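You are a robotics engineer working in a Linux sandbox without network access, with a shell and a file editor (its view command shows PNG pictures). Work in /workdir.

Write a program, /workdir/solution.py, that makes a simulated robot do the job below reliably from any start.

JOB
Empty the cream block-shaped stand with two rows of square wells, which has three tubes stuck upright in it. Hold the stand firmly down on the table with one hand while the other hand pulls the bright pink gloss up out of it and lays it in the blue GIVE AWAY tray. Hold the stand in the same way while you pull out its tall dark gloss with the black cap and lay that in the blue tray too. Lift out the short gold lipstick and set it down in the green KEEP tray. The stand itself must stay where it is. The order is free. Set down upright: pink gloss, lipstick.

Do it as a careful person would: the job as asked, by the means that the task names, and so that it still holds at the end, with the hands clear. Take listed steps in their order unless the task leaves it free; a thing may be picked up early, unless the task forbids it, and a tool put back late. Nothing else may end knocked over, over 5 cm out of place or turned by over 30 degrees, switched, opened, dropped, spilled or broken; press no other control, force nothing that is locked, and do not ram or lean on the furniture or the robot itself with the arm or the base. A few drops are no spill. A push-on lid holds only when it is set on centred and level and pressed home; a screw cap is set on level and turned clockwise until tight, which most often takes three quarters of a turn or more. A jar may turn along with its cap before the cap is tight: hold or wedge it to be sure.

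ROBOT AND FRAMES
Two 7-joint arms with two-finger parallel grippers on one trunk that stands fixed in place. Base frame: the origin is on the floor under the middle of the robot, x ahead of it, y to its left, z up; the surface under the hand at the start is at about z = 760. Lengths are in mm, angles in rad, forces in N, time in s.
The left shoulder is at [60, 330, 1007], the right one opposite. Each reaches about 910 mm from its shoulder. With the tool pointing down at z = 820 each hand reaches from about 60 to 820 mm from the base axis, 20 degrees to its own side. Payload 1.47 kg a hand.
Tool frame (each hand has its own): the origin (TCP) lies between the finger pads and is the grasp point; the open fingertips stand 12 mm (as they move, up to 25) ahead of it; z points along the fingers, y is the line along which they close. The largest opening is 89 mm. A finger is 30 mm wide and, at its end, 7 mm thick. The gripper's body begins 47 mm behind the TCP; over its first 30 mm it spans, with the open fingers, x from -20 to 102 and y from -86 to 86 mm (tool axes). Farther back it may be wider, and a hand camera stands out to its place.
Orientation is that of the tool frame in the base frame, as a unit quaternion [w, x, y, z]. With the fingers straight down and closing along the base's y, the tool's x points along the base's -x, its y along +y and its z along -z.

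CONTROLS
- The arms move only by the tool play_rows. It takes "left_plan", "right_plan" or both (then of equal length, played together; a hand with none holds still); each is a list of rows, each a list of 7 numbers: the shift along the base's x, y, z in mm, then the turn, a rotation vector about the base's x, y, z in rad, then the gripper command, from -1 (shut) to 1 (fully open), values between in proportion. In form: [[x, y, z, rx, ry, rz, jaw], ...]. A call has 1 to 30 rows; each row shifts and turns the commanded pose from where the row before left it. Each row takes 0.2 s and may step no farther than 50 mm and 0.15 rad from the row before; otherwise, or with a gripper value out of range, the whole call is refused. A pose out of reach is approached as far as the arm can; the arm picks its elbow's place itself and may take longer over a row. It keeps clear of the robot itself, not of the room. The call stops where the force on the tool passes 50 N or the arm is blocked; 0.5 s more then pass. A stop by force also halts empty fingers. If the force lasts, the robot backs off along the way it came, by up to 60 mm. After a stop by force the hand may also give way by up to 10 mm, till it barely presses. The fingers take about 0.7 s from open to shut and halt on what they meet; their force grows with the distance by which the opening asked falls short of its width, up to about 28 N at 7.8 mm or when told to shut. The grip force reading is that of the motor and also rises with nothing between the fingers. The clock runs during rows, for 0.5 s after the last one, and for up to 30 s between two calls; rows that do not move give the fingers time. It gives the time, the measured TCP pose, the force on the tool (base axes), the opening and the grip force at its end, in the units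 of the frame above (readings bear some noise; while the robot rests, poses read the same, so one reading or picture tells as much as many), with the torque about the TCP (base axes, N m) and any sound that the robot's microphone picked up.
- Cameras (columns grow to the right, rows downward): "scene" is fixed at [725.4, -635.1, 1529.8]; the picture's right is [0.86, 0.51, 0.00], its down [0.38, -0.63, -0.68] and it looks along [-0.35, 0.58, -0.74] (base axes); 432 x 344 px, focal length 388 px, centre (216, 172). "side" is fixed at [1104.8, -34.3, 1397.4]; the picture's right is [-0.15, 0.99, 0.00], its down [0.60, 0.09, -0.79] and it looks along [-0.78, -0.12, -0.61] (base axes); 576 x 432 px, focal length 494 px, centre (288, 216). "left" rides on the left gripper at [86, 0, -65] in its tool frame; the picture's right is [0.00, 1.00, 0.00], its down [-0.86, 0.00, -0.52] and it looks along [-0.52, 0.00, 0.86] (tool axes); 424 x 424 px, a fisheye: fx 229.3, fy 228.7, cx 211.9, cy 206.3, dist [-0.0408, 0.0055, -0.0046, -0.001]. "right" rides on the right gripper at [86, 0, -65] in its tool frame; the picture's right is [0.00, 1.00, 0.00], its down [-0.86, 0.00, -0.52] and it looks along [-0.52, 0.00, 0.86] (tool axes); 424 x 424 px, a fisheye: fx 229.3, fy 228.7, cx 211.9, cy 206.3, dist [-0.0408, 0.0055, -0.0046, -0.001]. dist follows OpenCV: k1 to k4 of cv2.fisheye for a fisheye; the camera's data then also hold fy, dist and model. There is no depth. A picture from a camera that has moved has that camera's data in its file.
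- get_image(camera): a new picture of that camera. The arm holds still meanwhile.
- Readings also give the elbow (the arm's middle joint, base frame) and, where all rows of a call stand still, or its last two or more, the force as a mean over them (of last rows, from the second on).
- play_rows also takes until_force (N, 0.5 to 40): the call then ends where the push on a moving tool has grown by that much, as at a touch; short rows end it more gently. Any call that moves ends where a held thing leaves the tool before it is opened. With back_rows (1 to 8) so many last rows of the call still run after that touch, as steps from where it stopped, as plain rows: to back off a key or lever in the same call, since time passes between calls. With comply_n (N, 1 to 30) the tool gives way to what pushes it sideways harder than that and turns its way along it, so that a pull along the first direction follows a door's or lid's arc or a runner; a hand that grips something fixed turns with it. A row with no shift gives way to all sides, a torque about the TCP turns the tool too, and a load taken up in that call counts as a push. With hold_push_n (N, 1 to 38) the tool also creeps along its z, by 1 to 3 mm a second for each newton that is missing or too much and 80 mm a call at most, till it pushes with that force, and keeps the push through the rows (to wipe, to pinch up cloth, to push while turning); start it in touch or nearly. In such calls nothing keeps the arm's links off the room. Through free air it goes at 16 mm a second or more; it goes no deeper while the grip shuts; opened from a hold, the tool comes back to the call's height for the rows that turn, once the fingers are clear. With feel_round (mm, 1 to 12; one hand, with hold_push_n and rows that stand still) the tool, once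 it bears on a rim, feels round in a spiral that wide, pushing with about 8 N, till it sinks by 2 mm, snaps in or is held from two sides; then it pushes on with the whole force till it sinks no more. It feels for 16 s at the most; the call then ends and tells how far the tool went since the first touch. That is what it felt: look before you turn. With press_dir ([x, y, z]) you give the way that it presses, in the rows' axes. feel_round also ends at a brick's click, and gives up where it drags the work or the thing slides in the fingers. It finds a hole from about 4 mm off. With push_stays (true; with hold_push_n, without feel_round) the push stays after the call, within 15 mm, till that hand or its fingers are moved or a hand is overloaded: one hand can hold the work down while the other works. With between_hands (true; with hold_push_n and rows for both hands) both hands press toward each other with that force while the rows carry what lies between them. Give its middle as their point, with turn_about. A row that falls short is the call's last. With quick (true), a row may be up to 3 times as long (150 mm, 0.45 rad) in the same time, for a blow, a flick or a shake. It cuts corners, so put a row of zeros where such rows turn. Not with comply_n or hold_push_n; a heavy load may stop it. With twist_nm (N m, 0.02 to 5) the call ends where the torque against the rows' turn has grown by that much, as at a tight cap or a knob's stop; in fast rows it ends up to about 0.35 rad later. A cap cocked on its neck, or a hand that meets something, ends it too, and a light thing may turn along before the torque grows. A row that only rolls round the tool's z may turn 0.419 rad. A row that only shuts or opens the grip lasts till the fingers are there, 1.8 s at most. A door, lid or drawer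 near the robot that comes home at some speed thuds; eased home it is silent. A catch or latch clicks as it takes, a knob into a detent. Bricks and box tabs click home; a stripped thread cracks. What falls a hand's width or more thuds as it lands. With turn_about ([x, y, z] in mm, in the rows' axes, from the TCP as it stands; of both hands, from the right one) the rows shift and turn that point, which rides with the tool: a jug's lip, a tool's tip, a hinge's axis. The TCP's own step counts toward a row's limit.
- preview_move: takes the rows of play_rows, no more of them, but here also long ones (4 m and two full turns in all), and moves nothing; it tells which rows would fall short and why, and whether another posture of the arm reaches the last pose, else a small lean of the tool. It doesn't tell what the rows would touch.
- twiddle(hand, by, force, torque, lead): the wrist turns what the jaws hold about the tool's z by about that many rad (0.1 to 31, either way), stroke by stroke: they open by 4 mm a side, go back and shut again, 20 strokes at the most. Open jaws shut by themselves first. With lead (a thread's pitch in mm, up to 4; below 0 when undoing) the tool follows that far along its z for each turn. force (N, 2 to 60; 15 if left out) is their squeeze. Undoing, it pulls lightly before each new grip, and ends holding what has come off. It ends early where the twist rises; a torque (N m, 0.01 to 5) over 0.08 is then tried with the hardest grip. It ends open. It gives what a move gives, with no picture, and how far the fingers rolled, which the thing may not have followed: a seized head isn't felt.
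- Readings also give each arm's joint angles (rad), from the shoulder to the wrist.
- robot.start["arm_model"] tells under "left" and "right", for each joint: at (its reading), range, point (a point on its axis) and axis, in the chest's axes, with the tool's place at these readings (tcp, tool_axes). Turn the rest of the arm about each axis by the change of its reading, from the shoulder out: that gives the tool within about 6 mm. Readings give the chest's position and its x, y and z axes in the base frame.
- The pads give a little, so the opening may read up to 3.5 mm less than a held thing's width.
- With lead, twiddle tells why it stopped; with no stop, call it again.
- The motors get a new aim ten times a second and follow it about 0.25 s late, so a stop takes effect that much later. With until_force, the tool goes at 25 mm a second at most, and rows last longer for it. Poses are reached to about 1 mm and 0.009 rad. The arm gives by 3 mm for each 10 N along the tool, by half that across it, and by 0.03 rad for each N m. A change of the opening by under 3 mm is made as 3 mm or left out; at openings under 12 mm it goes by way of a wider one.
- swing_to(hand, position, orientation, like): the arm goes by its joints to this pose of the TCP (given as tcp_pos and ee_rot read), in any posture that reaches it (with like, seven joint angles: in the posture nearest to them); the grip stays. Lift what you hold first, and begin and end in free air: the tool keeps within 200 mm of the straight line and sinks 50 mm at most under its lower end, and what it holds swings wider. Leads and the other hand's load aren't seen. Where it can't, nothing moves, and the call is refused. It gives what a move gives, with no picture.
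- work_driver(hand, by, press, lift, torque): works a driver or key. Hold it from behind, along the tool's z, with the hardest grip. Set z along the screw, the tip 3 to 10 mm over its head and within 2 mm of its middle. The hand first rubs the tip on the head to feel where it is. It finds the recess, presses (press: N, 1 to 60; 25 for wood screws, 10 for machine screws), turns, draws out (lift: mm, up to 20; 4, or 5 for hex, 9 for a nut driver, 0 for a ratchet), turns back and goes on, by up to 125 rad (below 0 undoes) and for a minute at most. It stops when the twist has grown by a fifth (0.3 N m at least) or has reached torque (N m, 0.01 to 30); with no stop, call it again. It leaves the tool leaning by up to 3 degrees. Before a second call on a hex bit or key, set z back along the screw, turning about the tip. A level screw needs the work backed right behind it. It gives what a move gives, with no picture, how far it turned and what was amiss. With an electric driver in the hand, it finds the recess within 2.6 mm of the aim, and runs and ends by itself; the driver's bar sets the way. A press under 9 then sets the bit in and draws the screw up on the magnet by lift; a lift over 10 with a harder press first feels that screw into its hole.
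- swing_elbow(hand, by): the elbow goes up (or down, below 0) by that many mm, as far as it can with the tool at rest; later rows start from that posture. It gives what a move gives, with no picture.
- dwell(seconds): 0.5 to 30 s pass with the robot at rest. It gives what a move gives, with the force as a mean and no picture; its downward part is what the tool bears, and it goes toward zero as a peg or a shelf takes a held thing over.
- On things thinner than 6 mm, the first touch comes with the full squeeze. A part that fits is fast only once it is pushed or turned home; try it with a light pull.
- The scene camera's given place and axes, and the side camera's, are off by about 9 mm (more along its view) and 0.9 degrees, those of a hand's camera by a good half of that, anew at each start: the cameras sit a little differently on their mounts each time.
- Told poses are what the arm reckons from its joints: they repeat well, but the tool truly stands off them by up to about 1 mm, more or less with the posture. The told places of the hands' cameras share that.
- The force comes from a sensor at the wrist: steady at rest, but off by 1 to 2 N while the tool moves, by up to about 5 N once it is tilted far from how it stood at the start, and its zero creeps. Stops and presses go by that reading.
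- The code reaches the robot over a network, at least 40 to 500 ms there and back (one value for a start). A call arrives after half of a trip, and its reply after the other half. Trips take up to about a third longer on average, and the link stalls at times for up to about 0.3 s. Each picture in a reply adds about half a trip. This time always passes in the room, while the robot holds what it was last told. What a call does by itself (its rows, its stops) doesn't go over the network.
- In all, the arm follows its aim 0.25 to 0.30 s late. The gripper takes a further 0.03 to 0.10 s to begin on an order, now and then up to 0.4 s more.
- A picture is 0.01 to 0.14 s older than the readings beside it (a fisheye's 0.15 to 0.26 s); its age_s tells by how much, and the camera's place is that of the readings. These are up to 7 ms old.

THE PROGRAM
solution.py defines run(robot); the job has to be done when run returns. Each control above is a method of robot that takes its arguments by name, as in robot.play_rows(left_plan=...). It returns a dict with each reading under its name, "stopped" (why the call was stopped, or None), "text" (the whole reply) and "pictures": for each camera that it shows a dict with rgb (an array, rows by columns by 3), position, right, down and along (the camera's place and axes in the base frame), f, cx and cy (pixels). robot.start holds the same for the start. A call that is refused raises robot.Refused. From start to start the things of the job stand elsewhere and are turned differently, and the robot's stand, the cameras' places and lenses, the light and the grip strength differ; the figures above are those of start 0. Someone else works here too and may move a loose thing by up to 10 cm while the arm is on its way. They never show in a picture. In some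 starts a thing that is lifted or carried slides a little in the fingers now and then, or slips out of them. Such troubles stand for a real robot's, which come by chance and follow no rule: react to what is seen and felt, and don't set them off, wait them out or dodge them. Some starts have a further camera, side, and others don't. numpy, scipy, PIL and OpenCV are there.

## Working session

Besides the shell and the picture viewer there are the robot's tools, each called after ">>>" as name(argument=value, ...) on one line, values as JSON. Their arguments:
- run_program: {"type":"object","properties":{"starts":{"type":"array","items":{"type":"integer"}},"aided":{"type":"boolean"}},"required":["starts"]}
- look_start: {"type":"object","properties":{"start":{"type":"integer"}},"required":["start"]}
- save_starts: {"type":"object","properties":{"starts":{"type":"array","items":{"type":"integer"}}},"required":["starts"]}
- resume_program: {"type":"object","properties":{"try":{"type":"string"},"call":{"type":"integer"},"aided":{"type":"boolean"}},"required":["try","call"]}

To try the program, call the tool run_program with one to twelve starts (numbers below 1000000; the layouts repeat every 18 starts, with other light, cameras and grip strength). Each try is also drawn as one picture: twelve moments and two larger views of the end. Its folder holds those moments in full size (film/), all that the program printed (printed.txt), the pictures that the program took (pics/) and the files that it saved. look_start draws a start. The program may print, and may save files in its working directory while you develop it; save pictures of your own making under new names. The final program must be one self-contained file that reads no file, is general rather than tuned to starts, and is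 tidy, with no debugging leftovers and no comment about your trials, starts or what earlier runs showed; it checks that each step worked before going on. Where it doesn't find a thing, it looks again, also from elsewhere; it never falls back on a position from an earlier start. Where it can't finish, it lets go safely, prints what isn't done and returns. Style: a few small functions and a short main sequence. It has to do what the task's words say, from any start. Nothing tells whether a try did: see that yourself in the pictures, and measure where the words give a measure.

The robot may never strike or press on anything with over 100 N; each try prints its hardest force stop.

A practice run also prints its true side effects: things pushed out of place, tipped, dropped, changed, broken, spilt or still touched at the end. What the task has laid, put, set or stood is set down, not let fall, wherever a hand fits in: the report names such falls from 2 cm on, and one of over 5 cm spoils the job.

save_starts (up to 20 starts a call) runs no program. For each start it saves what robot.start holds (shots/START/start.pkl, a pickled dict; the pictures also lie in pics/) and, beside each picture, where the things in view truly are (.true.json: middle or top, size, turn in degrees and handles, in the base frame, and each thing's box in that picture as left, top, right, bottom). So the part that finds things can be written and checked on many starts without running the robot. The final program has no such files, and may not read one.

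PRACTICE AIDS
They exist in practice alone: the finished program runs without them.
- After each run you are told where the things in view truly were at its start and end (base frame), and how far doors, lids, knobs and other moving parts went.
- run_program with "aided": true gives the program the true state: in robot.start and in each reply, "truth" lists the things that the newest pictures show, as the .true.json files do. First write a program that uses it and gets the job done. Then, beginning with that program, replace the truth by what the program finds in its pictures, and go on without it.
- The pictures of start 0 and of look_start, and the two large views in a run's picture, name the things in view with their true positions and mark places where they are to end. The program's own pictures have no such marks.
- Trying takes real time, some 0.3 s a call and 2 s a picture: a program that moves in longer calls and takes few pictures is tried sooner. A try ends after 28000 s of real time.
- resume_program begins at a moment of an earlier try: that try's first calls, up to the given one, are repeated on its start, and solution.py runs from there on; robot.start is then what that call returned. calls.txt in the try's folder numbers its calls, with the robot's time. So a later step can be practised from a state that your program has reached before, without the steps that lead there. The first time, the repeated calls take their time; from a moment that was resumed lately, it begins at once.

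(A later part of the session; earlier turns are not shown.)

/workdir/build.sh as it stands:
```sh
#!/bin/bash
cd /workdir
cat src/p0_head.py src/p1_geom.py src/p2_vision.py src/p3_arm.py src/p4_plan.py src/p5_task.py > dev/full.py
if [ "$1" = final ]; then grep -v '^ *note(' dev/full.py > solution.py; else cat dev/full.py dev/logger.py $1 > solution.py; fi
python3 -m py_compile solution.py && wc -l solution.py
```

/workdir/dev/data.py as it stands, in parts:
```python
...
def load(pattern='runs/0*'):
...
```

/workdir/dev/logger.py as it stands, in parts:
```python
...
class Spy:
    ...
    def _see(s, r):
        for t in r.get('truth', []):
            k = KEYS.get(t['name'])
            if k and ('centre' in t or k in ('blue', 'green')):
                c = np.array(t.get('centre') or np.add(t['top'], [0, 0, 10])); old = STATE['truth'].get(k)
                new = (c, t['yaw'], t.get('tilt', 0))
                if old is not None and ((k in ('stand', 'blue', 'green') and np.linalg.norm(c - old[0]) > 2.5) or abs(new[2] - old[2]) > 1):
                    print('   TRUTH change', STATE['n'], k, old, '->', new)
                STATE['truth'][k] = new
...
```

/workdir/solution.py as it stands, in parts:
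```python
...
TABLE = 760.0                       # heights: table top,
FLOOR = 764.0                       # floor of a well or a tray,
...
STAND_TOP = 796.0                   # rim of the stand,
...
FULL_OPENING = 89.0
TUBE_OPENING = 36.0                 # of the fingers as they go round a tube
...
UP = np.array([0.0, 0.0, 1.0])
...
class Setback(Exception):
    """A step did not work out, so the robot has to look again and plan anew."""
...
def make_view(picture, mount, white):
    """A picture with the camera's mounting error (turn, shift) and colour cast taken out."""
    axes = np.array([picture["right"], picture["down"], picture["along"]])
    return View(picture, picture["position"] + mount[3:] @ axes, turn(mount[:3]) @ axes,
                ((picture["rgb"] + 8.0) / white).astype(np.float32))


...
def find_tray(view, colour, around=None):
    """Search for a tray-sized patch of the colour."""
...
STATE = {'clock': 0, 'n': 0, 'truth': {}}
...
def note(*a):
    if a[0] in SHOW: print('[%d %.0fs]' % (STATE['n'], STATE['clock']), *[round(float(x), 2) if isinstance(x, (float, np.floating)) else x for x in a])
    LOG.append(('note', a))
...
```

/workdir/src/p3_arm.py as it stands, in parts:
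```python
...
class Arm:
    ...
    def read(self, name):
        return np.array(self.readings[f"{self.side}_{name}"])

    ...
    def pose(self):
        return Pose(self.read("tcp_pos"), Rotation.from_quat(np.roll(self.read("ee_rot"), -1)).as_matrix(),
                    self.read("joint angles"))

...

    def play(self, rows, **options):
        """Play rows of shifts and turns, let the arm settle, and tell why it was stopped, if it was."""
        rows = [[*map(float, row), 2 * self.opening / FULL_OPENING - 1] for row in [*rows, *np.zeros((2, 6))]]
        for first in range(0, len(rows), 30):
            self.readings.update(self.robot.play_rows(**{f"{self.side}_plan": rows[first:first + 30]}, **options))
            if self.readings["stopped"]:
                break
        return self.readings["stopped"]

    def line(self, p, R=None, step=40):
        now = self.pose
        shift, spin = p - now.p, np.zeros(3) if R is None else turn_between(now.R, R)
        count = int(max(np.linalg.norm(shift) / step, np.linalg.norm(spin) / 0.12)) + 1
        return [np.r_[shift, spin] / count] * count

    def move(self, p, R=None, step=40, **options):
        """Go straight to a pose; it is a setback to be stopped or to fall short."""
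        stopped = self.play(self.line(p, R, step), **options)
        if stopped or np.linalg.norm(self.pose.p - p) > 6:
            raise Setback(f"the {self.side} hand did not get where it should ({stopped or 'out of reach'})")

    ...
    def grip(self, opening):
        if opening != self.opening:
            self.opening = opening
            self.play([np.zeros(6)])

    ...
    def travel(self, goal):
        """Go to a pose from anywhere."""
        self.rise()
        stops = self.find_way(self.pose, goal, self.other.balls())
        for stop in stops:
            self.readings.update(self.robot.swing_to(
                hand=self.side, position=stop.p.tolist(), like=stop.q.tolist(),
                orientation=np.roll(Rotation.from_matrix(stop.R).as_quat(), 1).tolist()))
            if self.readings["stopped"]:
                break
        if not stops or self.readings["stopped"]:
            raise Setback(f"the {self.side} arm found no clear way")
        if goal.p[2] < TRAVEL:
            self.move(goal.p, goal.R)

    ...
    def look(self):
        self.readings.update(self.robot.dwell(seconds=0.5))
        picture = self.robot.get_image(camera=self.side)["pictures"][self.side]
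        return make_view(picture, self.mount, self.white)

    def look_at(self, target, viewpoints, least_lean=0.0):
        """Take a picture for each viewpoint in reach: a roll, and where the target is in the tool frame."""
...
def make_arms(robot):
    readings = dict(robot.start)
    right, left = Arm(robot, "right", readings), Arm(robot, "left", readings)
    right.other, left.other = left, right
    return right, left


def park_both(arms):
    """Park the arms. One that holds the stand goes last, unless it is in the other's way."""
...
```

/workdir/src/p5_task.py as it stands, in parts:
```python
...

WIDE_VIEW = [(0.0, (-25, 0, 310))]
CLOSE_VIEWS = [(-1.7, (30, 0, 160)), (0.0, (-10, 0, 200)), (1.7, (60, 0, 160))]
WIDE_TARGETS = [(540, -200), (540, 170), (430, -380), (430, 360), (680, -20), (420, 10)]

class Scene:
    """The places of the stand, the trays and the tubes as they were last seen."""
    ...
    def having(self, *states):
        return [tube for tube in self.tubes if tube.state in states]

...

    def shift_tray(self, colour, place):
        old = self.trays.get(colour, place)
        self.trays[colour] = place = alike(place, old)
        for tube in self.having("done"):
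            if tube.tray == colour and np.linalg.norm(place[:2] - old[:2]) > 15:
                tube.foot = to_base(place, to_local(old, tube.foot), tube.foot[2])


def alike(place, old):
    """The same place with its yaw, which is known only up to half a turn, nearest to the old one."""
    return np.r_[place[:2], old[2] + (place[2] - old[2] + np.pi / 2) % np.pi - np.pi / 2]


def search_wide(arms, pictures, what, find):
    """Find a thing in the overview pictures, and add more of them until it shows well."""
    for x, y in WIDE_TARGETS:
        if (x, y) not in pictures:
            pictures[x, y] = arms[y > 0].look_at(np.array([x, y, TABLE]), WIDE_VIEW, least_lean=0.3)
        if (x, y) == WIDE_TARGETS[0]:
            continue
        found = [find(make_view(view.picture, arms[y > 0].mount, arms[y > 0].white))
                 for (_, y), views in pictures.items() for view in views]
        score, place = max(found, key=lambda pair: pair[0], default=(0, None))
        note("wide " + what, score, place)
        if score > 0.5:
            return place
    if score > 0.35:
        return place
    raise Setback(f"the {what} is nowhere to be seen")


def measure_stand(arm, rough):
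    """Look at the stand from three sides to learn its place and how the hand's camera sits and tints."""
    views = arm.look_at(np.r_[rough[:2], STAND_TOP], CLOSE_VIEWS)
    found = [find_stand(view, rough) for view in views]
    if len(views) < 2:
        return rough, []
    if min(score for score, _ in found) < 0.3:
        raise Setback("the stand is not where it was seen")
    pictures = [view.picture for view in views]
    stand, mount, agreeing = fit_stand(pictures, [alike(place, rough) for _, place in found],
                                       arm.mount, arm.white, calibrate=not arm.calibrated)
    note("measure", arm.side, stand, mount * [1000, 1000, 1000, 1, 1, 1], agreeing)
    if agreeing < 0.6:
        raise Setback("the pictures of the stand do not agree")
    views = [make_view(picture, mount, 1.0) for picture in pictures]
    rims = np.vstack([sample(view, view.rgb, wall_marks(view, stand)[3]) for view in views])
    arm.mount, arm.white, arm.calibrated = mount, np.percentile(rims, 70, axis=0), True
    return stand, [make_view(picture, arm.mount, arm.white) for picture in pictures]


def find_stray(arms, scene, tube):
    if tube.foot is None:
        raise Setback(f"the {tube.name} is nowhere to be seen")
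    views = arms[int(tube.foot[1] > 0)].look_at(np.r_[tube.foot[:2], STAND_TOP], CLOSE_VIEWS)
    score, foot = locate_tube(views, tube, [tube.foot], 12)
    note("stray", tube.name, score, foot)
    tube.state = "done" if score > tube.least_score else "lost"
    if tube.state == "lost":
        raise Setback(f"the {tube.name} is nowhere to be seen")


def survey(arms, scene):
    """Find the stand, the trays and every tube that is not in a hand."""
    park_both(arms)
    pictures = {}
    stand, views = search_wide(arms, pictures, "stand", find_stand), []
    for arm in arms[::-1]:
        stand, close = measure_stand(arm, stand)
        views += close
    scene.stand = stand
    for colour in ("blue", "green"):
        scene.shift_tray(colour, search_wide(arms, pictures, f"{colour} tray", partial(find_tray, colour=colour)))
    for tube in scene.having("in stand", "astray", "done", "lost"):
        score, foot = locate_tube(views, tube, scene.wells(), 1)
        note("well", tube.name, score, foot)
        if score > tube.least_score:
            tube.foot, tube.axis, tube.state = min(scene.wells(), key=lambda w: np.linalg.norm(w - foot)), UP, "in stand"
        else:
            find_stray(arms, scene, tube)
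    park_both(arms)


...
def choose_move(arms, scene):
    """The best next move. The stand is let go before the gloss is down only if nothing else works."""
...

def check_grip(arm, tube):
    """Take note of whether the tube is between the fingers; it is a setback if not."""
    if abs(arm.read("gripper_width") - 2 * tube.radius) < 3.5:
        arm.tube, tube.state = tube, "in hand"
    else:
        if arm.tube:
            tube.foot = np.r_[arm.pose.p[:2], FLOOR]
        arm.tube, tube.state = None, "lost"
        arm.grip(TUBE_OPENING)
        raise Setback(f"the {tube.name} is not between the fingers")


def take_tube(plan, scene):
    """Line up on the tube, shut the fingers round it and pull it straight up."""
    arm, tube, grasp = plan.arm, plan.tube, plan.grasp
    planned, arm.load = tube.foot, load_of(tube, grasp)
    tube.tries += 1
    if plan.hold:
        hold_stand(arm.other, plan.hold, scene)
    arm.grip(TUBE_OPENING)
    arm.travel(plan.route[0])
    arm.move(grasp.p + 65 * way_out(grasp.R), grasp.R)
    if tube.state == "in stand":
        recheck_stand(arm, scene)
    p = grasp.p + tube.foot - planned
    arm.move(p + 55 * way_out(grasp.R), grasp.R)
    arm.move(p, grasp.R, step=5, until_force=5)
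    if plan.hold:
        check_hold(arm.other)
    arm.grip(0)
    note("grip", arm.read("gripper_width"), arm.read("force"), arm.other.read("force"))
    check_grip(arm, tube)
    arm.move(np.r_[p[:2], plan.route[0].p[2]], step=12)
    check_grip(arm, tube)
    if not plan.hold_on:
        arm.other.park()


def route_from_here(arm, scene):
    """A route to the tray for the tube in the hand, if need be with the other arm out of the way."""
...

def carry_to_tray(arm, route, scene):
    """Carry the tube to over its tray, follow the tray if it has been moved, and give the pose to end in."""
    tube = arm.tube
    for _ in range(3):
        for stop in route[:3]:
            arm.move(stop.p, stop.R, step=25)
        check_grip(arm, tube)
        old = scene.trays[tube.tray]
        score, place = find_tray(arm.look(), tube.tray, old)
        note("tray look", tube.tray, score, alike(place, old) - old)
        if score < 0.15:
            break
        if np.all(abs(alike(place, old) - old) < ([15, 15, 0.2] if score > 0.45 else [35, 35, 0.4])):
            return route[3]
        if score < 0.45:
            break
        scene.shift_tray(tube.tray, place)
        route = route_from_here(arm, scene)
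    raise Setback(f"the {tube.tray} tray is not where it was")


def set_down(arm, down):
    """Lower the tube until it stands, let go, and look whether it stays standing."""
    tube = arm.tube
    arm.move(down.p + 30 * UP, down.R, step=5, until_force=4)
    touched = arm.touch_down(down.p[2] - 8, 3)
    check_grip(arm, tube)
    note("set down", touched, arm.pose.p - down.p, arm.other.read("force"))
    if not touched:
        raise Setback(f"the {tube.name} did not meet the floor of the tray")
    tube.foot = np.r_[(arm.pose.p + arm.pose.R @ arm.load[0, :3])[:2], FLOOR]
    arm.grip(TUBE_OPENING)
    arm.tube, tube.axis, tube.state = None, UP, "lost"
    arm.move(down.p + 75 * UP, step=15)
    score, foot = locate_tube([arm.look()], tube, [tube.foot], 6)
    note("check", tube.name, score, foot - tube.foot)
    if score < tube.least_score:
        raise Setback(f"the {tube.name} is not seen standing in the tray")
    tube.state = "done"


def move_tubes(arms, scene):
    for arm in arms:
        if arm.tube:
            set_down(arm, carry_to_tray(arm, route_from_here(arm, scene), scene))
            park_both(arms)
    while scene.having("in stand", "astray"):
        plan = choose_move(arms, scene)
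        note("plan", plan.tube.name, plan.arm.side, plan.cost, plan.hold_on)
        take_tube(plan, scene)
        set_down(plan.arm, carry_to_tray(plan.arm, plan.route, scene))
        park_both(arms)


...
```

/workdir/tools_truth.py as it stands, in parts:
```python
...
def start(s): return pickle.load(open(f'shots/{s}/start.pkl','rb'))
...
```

View /workdir/runs/011_start29/pics/144_right.png

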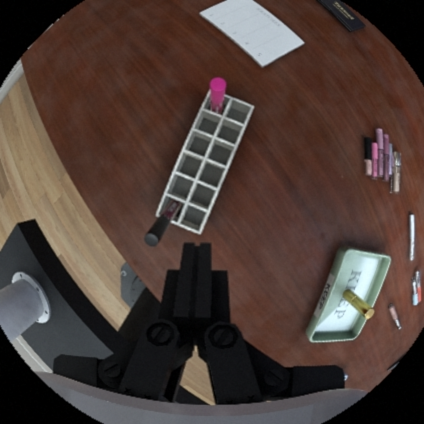

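```bash
cd /workdir; python3 - <<'E'
import pickle,numpy as np,glob
np.set_printoptions(precision=2,suppress=True,linewidth=200)
for d in sorted(glob.glob('runs/011*')):
    L=pickle.load(open(d+'/log.pkl','rb')); row=[]; last=None
    for e in L:
        if e[0]=='note' and e[1][0]=='tray look': row.append('%s %.2f %s'%(e[1][1][0],e[1][2],np.round(e[1][3]*[1,1,57],0)))
    print(d[9:],' | '.join(row))
print()
for d in sorted(glob.glob('runs/0[01][089]*')+glob.glob('runs/011*')):
    L=pickle.load(open(d+'/log.pkl','rb')); first={}; moved={}
    for e in L:
        if e[0]=='note': continue
        for t in e[2].get('truth',[]):
            if 'centre' in t:
                k=(t['name'],tuple(t['size'])); c=np.array(t['centre'])
                first.setdefault(k,c)
                if np.linalg.norm(c-first[k])>8 and not any(w in t['name'] for w in('berry lip gloss','fuchsia','scarlet')): moved[t['name']]=(first[k],c)
    if moved: print(d,moved)
E
```

```text
start22 g 0.70 [-4. -4.  6.] | b 0.73 [4. 8. 0.] | b 0.42 [10. -4.  3.]
start23 b 0.60 [0. 2. 0.] | g 0.61 [-2. -4.  6.] | b 0.57 [ 4.  0. -3.]
start24 b 0.64 [2. 6. 0.] | g 0.68 [-6. -2.  3.] | b 0.62 [14. 10.  0.]
start25 g 0.73 [2. 0. 0.] | b 0.69 [2. 0. 3.] | b 0.51 [ 0. -8.  0.]
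start26 g 0.57 [ 0. -4.  0.] | b 0.67 [ 4.  6. -3.] | b 0.52 [8. 4. 0.]
start27 g 0.68 [-4. -4.  0.] | b 0.60 [6. 6. 3.] | b 0.62 [2. 8. 0.]
start28 g 0.61 [-6. -2.  0.] | b 0.77 [ 4. 16.  0.] | b 0.81 [2. 0. 0.] | b 0.69 [ 6. -6.  3.]
start29 g 0.69 [2. 8. 0.]
start30 g 0.75 [-4. -2.  6.] | b 0.64 [ 4. -2.  0.] | b 0.64 [ 4. -2. -3.]
start31 g 0.67 [ 4.  0. -3.] | b 0.63 [ 0.  2. -3.] | b 0.71 [ 4. 10.  0.]
start32 g 0.60 [-2.  0.  3.] | b 0.70 [ 2.  8. -6.]
start33 g 0.74 [-2.  0.  0.] | b 0.71 [ 6. 26. -3.] | b 0.70 [-2. -2.  0.] | b 0.61 [  8. -10.   3.]
Traceback (most recent call last):
  File "<stdin>", line 15, in <module>
KeyError: 'size'
```

```bash
cd /workdir; python3 - <<'E'
import pickle,numpy as np,glob
for d in sorted(glob.glob('runs/0[01][089]*')+glob.glob('runs/011*')):
    L=pickle.load(open(d+'/log.pkl','rb')); first={}; moved={}
    for e in L:
        if e[0]=='note': continue
        for t in e[2].get('truth',[]):
            if 'centre' in t:
                k=(t['name'],tuple(t.get('size',()))); c=np.array(t['centre'])
                first.setdefault(k,c)
                if np.linalg.norm(c-first[k])>8 and not any(w in t['name'] for w in('berry lip gloss','fuchsia','scarlet')): moved[t['name']]=(first[k],c)
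    if moved: print(d,moved)
print(sorted(first))
E
```

```text
runs/009_start10 {'lipstick stand': (array([520., -76., 778.]), array([530., -76., 778.]))}
runs/009_start13 {'lipstick stand': (array([ 408., -133.,  778.]), array([ 412., -143.,  778.]))}
runs/009_start8 {'lipstick stand': (array([400., 151., 778.]), array([418., 157., 778.]))}
runs/009_start9 {'lipstick stand': (array([418., 226., 778.]), array([425., 222., 778.]))}
runs/010_start14 {'lipstick stand': (array([680., 107., 778.]), array([671., 109., 778.]))}
runs/010_start17 {'lipstick stand': (array([400.,  22., 778.]), array([394.,  29., 778.]))}
runs/010_start20 {'lipstick stand': (array([ 565., -148.,  778.]), array([ 555., -138.,  778.]))}
[('berry lip gloss', (15.0, 15.0, 65.0)), ('berry lip gloss wand', (15.0, 15.0, 90.0)), ('clear lip gloss', (14.0, 14.0, 56.0)), ('clear lip gloss wand', (14.0, 14.0, 81.0)), ('coral lip gloss', (14.0, 14.0, 79.0)), ('coral lip gloss wand', (13.0, 13.0, 103.0)), ('dusty rose lip gloss', (13.0, 13.0, 52.0)), ('dusty rose lip gloss wand', (13.0, 13.0, 76.0)), ('fuchsia lip gloss', (16.0, 16.0, 61.0)), ('fuchsia lip gloss wand', (16.0, 16.0, 84.0)), ('give away tray', (170.0, 115.0, 28.0)), ('glass of water', (80.0, 78.0, 92.0)), ('keep tray', (170.0, 115.0, 28.0)), ('lipstick stand', (171.0, 59.0, 36.0)), ('makeup brush', (173.0, 31.0, 31.0)), ('nude lip gloss', (14.0, 14.0, 78.0)), ('nude lip gloss wand', (13.0, 13.0, 103.0)), ('peach mini lip gloss', (14.0, 14.0, 34.0)), ('peach mini lip gloss wand', (14.0, 14.0, 57.0)), ('pearl lip oil', (19.0, 19.0, 53.0)), ('pink mini lip gloss', (13.0, 13.0, 41.0)), ('pink mini lip gloss wand', (13.0, 13.0, 53.0)), ('plum lip gloss', (14.0, 14.0, 51.0)), ('scarlet lipstick', (19.0, 19.0, 30.0)), ('scarlet lipstick cap', (19.0, 19.0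, 46.0)), ('slim cherry lipstick', (12.0, 12.0, 47.0)), ('slim cherry lipstick cap', (12.0, 12.0, 48.0))]
```

```bash
cd /workdir; python3 - <<'E'
import json,glob,numpy as np
for n in range(18):
    T={}
    for f in glob.glob(f'shots/{n}/pics/*.true.json')+glob.glob(f'shots/{n+18}/pics/*.true.json'):
        for t in json.load(open(f))['things']:
            if 'centre' in t: T[t['name']]=t
    s=np.array(T['lipstick stand']['centre'][:2]); b=np.array(T['give away tray']['centre'][:2]); g=np.array(T['keep tray']['centre'][:2])
    tall=[(k,t['centre'][:2],t['foot_top_z'][1],[int(np.linalg.norm(np.array(t['centre'][:2])-o)) for o in (s,b,g)]) for k,t in T.items() if t.get('foot_top_z',[0,0])[1]>795 and not any(w in k for w in('berry lip gloss','fuchsia','scarlet','lipstick stand'))]
    print(n,s,b,g,tall)
E
```

```text
0 [388. -16.] [ 443. -289.] [ 665. -120.] []
1 [436. -15.] [ 447. -281.] [665. -70.] []
2 [ 565. -148.] [ 471. -380.] [715. -70.] [('glass of water', [700.0, -600.0], 852.0, [471, 317, 530])]
3 [ 454. -116.] [ 460. -289.] [615. -70.] [('glass of water', [600.0, -600.0], 852.0, [505, 341, 530])]
4 [525.  80.] [ 495. -250.] [665. -20.] []
5 [655. 122.] [ 469. -224.] [715. -70.] []
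6 [614. 147.] [ 493. -278.] [715. -20.] []Traceback (most recent call last):
  File "<stdin>", line 7, in <module>
KeyError: 'keep tray'
```

```bash
cd /workdir; python3 - <<'E'
import json,glob,numpy as np
for n in range(7,18):
    T={}
    for f in glob.glob(f'shots/{n}/pics/*.true.json')+glob.glob(f'shots/{n+18}/pics/*.true.json')+glob.glob(f'shots/{n+36}/pics/*.true.json'):
        for t in json.load(open(f))['things']:
            if 'centre' in t: T[t['name']]=t
    s,b,g=[np.array(T.get(k,{'centre':[0,0]})['centre'][:2]) for k in('lipstick stand','give away tray','keep tray')]
    tall=[(k,t['centre'][:2],t['foot_top_z'][1],[int(np.linalg.norm(np.array(t['centre'][:2])-o)) for o in (s,b,g)]) for k,t in T.items() if t.get('foot_top_z',[0,0])[1]>795 and not any(w in k for w in('berry lip gloss','fuchsia','scarlet','lipstick stand'))]
    print(n,s,b,g,tall)
E
```

```text
7 [644. 176.] [ 522. -215.] [665. -70.] []
8 [400. 151.] [ 459. -334.] [551.  14.] []
9 [418. 226.] [ 482. -308.] [602.  17.] []
10 [520. -76.] [ 398. -223.] [ 665. -120.] []
11 [531. 309.] [ 424. -236.] [598.  -5.] []
12 [416. 220.] [ 507. -238.] [615. -20.] []
13 [ 408. -133.] [ 491. -322.] [615. -70.] [('glass of water', [600.0, -600.0], 852.0, [504, 298, 530])]
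14 [680. 107.] [ 549. -149.] [ 715. -120.] []
15 [491.  -8.] [ 416. -226.] [665. -70.] [('glass of water', [650.0, -600.0], 852.0, [612, 441, 530])]
16 [484. 149.] [ 422. -136.] [665. -70.] []
17 [400.  22.] [ 386. -296.] [ 615. -120.] []
```

```bash
cd /workdir; python3 - <<'E'
import re
p='src/p3_arm.py'; s=open(p).read()
s=s.replace('''    def play(self, rows, **options):
        """Play rows of shifts and turns, let the arm settle, and tell why it was stopped, if it was."""
        rows = [[*map(float, row), 2 * self.opening / FULL_OPENING - 1] for row in [*rows, *np.zeros((2, 6))]]
        for first in range(0, len(rows), 30):
            self.readings.update(self.robot.play_rows(**{f"{self.side}_plan": rows[first:first + 30]}, **options))
            if self.readings["stopped"]:
                break
        return self.readings["stopped"]
''','''    def check_grip(self):
        """It is a setback if the tube that the hand should hold is not between its fingers."""
        tube = self.tube
        if tube and abs(self.read("gripper_width") - 2 * tube.radius) > 3.5:
            self.tube, tube.state, tube.foot = None, "lost", self.pose.p + self.pose.R @ self.load[0, :3]
            raise Setback(f"the {tube.name} is not between the fingers")

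    def call(self, control, **arguments):
        """Use one of the robot's controls, and tell why it was stopped, if it was."""
        self.readings.update(control(**arguments))
        self.check_grip()
        self.other.check_grip()
        return self.readings["stopped"]

    def play(self, rows, **options):
        """Play rows of shifts and turns, and let the arm settle."""
        rows = [[*map(float, row), 2 * self.opening / FULL_OPENING - 1] for row in [*rows, *np.zeros((2, 6))]]
        for first in range(0, len(rows), 30):
            if self.call(self.robot.play_rows, **{f"{self.side}_plan": rows[first:first + 30]}, **options):
                break
        return self.readings["stopped"]
''')
s=s.replace('''        for stop in stops:
            self.readings.update(self.robot.swing_to(
                hand=self.side, position=stop.p.tolist(), like=stop.q.tolist(),
                orientation=np.roll(Rotation.from_matrix(stop.R).as_quat(), 1).tolist()))
            if self.readings["stopped"]:
                break
        if not stops or self.readings["stopped"]:
            raise Setback(f"the {self.side} arm found no clear way")
''','''        if not stops or any(self.call(
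                self.robot.swing_to, hand=self.side, position=stop.p.tolist(), like=stop.q.tolist(),
                orientation=np.roll(Rotation.from_matrix(stop.R).as_quat(), 1).tolist()) for stop in stops):
            raise Setback(f"the {self.side} arm found no clear way")
''')
s=s.replace("        self.readings.update(self.robot.dwell(seconds=0.5))\n","        self.call(self.robot.dwell, seconds=0.5)\n")
open(p,'w').write(s)

p='src/p5_task.py'; s=open(p).read()
a=s.index('    def shift_tray('); b=s.index('def alike(')
s=s[:a].rstrip()+'\n\n\n'+s[b:]
a=s.index('def search_wide('); b=s.index('def measure_stand(')
s=s[:a]+'''def search_wide(arms, pictures, what, find):
    """Find a thing in the overview pictures, and add more of them until it shows well."""
    for x, y in WIDE_TARGETS:
        if (x, y) not in pictures:
            pictures[x, y] = arms[y > 0].look_at(np.array([x, y, TABLE]), WIDE_VIEW, least_lean=0.3)
        if (x, y) == WIDE_TARGETS[0]:
            continue
        found = [find(make_view(view.picture, arms[y > 0].mount, arms[y > 0].white))
                 for (_, y), views in pictures.items() for view in views]
        score, place = max(found, key=lambda pair: pair[0], default=(0, None))
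        note("wide " + what, score, place)
        if score > 0.5:
            return place
    if score > 0.35:
        return place
    raise Setback(f"the {what} is nowhere to be seen")


def measure_tray(arms, colour, rough):
    """Look at a tray from above to learn its place."""
    for view in nearer(arms, rough).look_at(np.r_[rough[:2], TABLE], TRAY_VIEW):
        score, place = find_tray(view, colour, rough)
        note("tray", colour, score, place, rough)
        if score < 0.35:
            raise Setback(f"the {colour} tray is not where it was seen")
        return place
    return rough


'''+s[b:]
s=s.replace('''        scene.shift_tray(colour, search_wide(arms, pictures, f"{colour} tray", partial(find_tray, colour=colour)))
''','''        rough = search_wide(arms, pictures, f"{colour} tray", partial(find_tray, colour=colour))
        scene.trays[colour] = measure_tray(arms, colour, rough)
''')
s=s.replace('''def search_wide(''','''def nearer(arms, place):
    return arms[int(place[1] > 0)]


def search_wide(''')
s=s.replace("arms[int(tube.foot[1] > 0)].look_at","nearer(arms, tube.foot).look_at")
s=s.replace("WIDE_VIEW = [(0.0, (-25, 0, 310))]\n","WIDE_VIEW = [(0.0, (-25, 0, 310))]\nTRAY_VIEW = [(0.0, (40, 0, 260))]\n")
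a=s.index('def check_grip('); b=s.index('def take_tube(')
s=s[:a]+s[b:]
s=s.replace('''    check_grip(arm, tube)
    arm.move(np.r_[p[:2], plan.route[0].p[2]], step=12)
    check_grip(arm, tube)
''','''    arm.tube, tube.state = tube, "in hand"
    arm.check_grip()
    arm.move(np.r_[p[:2], plan.route[0].p[2]], step=12)
''')
a=s.index('def carry_to_tray('); b=s.index('def set_down(')
s=s[:a]+'''def carry_to_tray(arm, route, scene):
    """Carry the tube to over its tray, and look whether the tray is still there."""
    for stop in route[:3]:
        arm.move(stop.p, stop.R, step=25)
    colour = arm.tube.tray
    score, place = find_tray(arm.look(), colour, scene.trays[colour])
    shift = abs(alike(place, scene.trays[colour]) - scene.trays[colour])
    note("tray look", colour, score, shift)
    if score < 0.15 or np.any(shift > ([18, 18, 0.25] if score > 0.5 else [35, 35, 0.4])):
        raise Setback(f"the {colour} tray is not where it was")


'''+s[b:]
s=s.replace('''    check_grip(arm, tube)
    note("set down"''','''    note("set down"''')
s=s.replace('''    arm.grip(TUBE_OPENING)
    arm.tube, tube.axis, tube.state = None, UP, "lost"
''','''    arm.tube, tube.axis, tube.state = None, UP, "lost"
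    arm.grip(TUBE_OPENING)
''')
s=s.replace('''            set_down(arm, carry_to_tray(arm, route_from_here(arm, scene), scene))
''','''            route = route_from_here(arm, scene)
            carry_to_tray(arm, route, scene)
            set_down(arm, route[-1])
''')
s=s.replace('''        set_down(plan.arm, carry_to_tray(plan.arm, plan.route, scene))
''','''        carry_to_tray(plan.arm, plan.route, scene)
        set_down(plan.arm, plan.route[-1])
''')
open(p,'w').write(s)
E
cat > dev/dropdata.py <<'E'


# ======== development: drop each tube somewhere on its way and take pictures of where it comes to rest
SHOW = ('plan', 'tray', 'dropped')
def _run(robot):
    arms, scene = make_arms(robot), Scene()
    rng = np.random.default_rng(int(abs(robot.start['right_tcp_pos'][0] * 1000 + robot.start['left_tcp_pos'][1] * 77)))
    survey(arms, scene)
    while scene.having("in stand"):
        plan = choose_move(arms, scene); arm, tube = plan.arm, plan.tube
        mode = rng.choice(['lift', 'carry', 'carry', 'near', 'tray'])
        if mode == 'lift':
            up = plan.route[0].p.copy(); plan.route[0].p[2] = plan.grasp.p[2] + rng.uniform(45, 110)
            try: take_tube(plan._replace(hold_on=True, route=[plan.route[0]._replace(p=up)]), scene)
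            except Setback as e: print(e); return
        else:
            take_tube(plan, scene)
            share = {'carry': rng.uniform(0.2, 0.9), 'near': rng.uniform(0.03, 0.15), 'tray': rng.uniform(0.85, 1)}[mode]
            arm.move(plan.route[1].p, plan.route[1].R, step=25)
            rows = arm.line(plan.route[2].p, plan.route[2].R, 25)
            k = max(1, int(share * len(rows)))
            rows = [[*map(float, r), -1 if i < k - 1 else -0.3] for i, r in enumerate(rows[:k + 1])]
            arm.tube = None; arm.opening = 31
            arm.call(robot.play_rows, **{arm.side + '_plan': rows})
        arm.tube = None; tube.state = 'lost'
        at = arm.pose.p
        arm.grip(TUBE_OPENING); arm.call(robot.dwell, seconds=2)
        park_both(arms); robot.get_image(camera='scene'); note('scene')
        k = tube.name.split()[0]; T = STATE['truth']
        note('dropped', tube.name, mode, at.round(), T[k][0], T[k + 'cap'][0], T[k][2])
        for target in (at, T[k + 'cap'][0] + rng.normal(0, 4, 3)):
            if target[0] > 200:
                nearer(arms, target).look_at(np.r_[target[:2], STAND_TOP], CLOSE_VIEWS)
                note('fallen', tube.name, target, [(a.mount, a.white) for a in arms], scene.stand, dict(scene.trays))
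        park_both(arms)
        if T[k][2] < 30 and T[k][0][2] > 700:
            tube.state, tube.foot, tube.axis = 'done', np.r_[T[k + 'cap'][0][:2], FLOOR], UP
E
./build.sh dev/dropdata.py; grep -n "shift_tray\|check_grip" solution.py
```

```text
1041 solution.py
422:    def check_grip(self):
432:        self.check_grip()
433:        self.other.check_grip()
885:    arm.check_grip()
```

```bash
cd /workdir; cat > dev/slip.py <<'E'


# ======== development: let held tubes fall now and then
SHOW = ('plan', 'stray', 'dropped')
SLIP = {'left': 1, 'rate': 1 / 500., 'rng': None, 'width': {}}
_Spy = Spy
class Spy(_Spy):
    def __getattr__(s, name):
        f = _Spy.__getattr__(s, name)
        def call(**k):
            if SLIP['rng'] is None:
                SLIP['rng'] = np.random.default_rng(int(abs(s.start['right_tcp_pos'][0] * 1000 + s.start['left_tcp_pos'][1] * 77)) + SLIP.get('seed', 0))
            side = 'left' if 'left_plan' in k else 'right'
            rows = k.get(side + '_plan')
            if rows and SLIP['left'] and rows[0][6] == -1 and 10 < SLIP['width'].get(side, 0) < 22 and 'until_force' not in k:
                for i, r in enumerate(rows):
                    if SLIP['rng'].random() < SLIP['rate'] * np.linalg.norm(r[:3]) * (3 if r[2] > 8 else 1):
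                        SLIP['left'] -= 1
                        nxt = [list(r[:6]) + [-0.4] for r in rows[i:i + 3]]
                        f(**{side + '_plan': (rows[:i] + nxt)[:30]})
                        r = dict(f(**{side + '_plan': [[0, 0, 0, 0, 0, 0, -1]] * 3}))
                        print('   INJECTED SLIP', STATE['n'], side, r[side + '_tcp_pos'], r[side + '_gripper_width'])
                        r['stopped'] = 'the held thing left the tool'; SLIP['width'][side] = r[side + '_gripper_width']
                        return r
            r = f(**k)
            for side in ('left', 'right'):
                if side + '_gripper_width' in r: SLIP['width'][side] = r[side + '_gripper_width']
            return r
        return call
E
cat > dev/dropdata.py <<'E'


# ======== development: drop each tube somewhere on its way and take pictures of where it comes to rest
SHOW = ('tray', 'dropped')
def _run(robot):
    arms, scene = make_arms(robot), Scene()
    survey(arms, scene)
    while scene.having("in stand"):
        plan = choose_move(arms, scene); arm, tube = plan.arm, plan.tube
        SLIP['left'] = 1; SLIP['rate'] = 1 / 600.
        try:
            take_tube(plan, scene); SLIP['rate'] = 1 / 150.
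            for stop in plan.route[:3]: arm.move(stop.p, stop.R, step=25)
            SLIP['rate'] = 1; arm.move(plan.route[2].p - [0, 0, 20])
        except Setback as e: pass
        at = arm.pose.p; arm.tube = None; tube.state = 'lost'
        arm.grip(TUBE_OPENING); arm.call(robot.dwell, seconds=2)
        park_both(arms); robot.get_image(camera='scene'); note('scene')
        k = tube.name.split()[0]; T = STATE['truth']
        note('dropped', tube.name, at.round(), T[k][0], T[k + 'cap'][0], T[k][2])
        for target in (at, T[k + 'cap'][0] + SLIP['rng'].normal(0, 4, 3)):
            if target[0] > 200:
                nearer(arms, target).look_at(np.r_[target[:2], STAND_TOP], CLOSE_VIEWS)
                note('fallen', tube.name, target, {a.side: (a.mount, a.white) for a in arms}, scene.stand, dict(scene.trays))
        park_both(arms)
        if T[k][2] < 30 and T[k][0][2] > 700:
            tube.state, tube.foot, tube.axis = 'done', np.r_[T[k + 'cap'][0][:2], FLOOR], UP
E
sed -i 's/cat dev\/full.py dev\/logger.py $1/cat dev\/full.py dev\/logger.py "$@"/' build.sh
sed -i "s/if old is not None and ((k in ('stand', 'blue', 'green') and np.linalg.norm(c - old\[0\]) > 2.5) or abs(new\[2\] - old\[2\]) > 1):/if old is not None and ((k in ('stand', 'blue', 'green') and np.linalg.norm(c - old[0]) > 2.5) or (abs(new[2] - old[2]) > 3 and 'cap' in k and STATE.get('tilts', 1))):/" dev/logger.py
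echo "STATE['tilts'] = 0" >> dev/dropdata.py
./build.sh dev/slip.py dev/dropdata.py
```

```text
1061 solution.py
```

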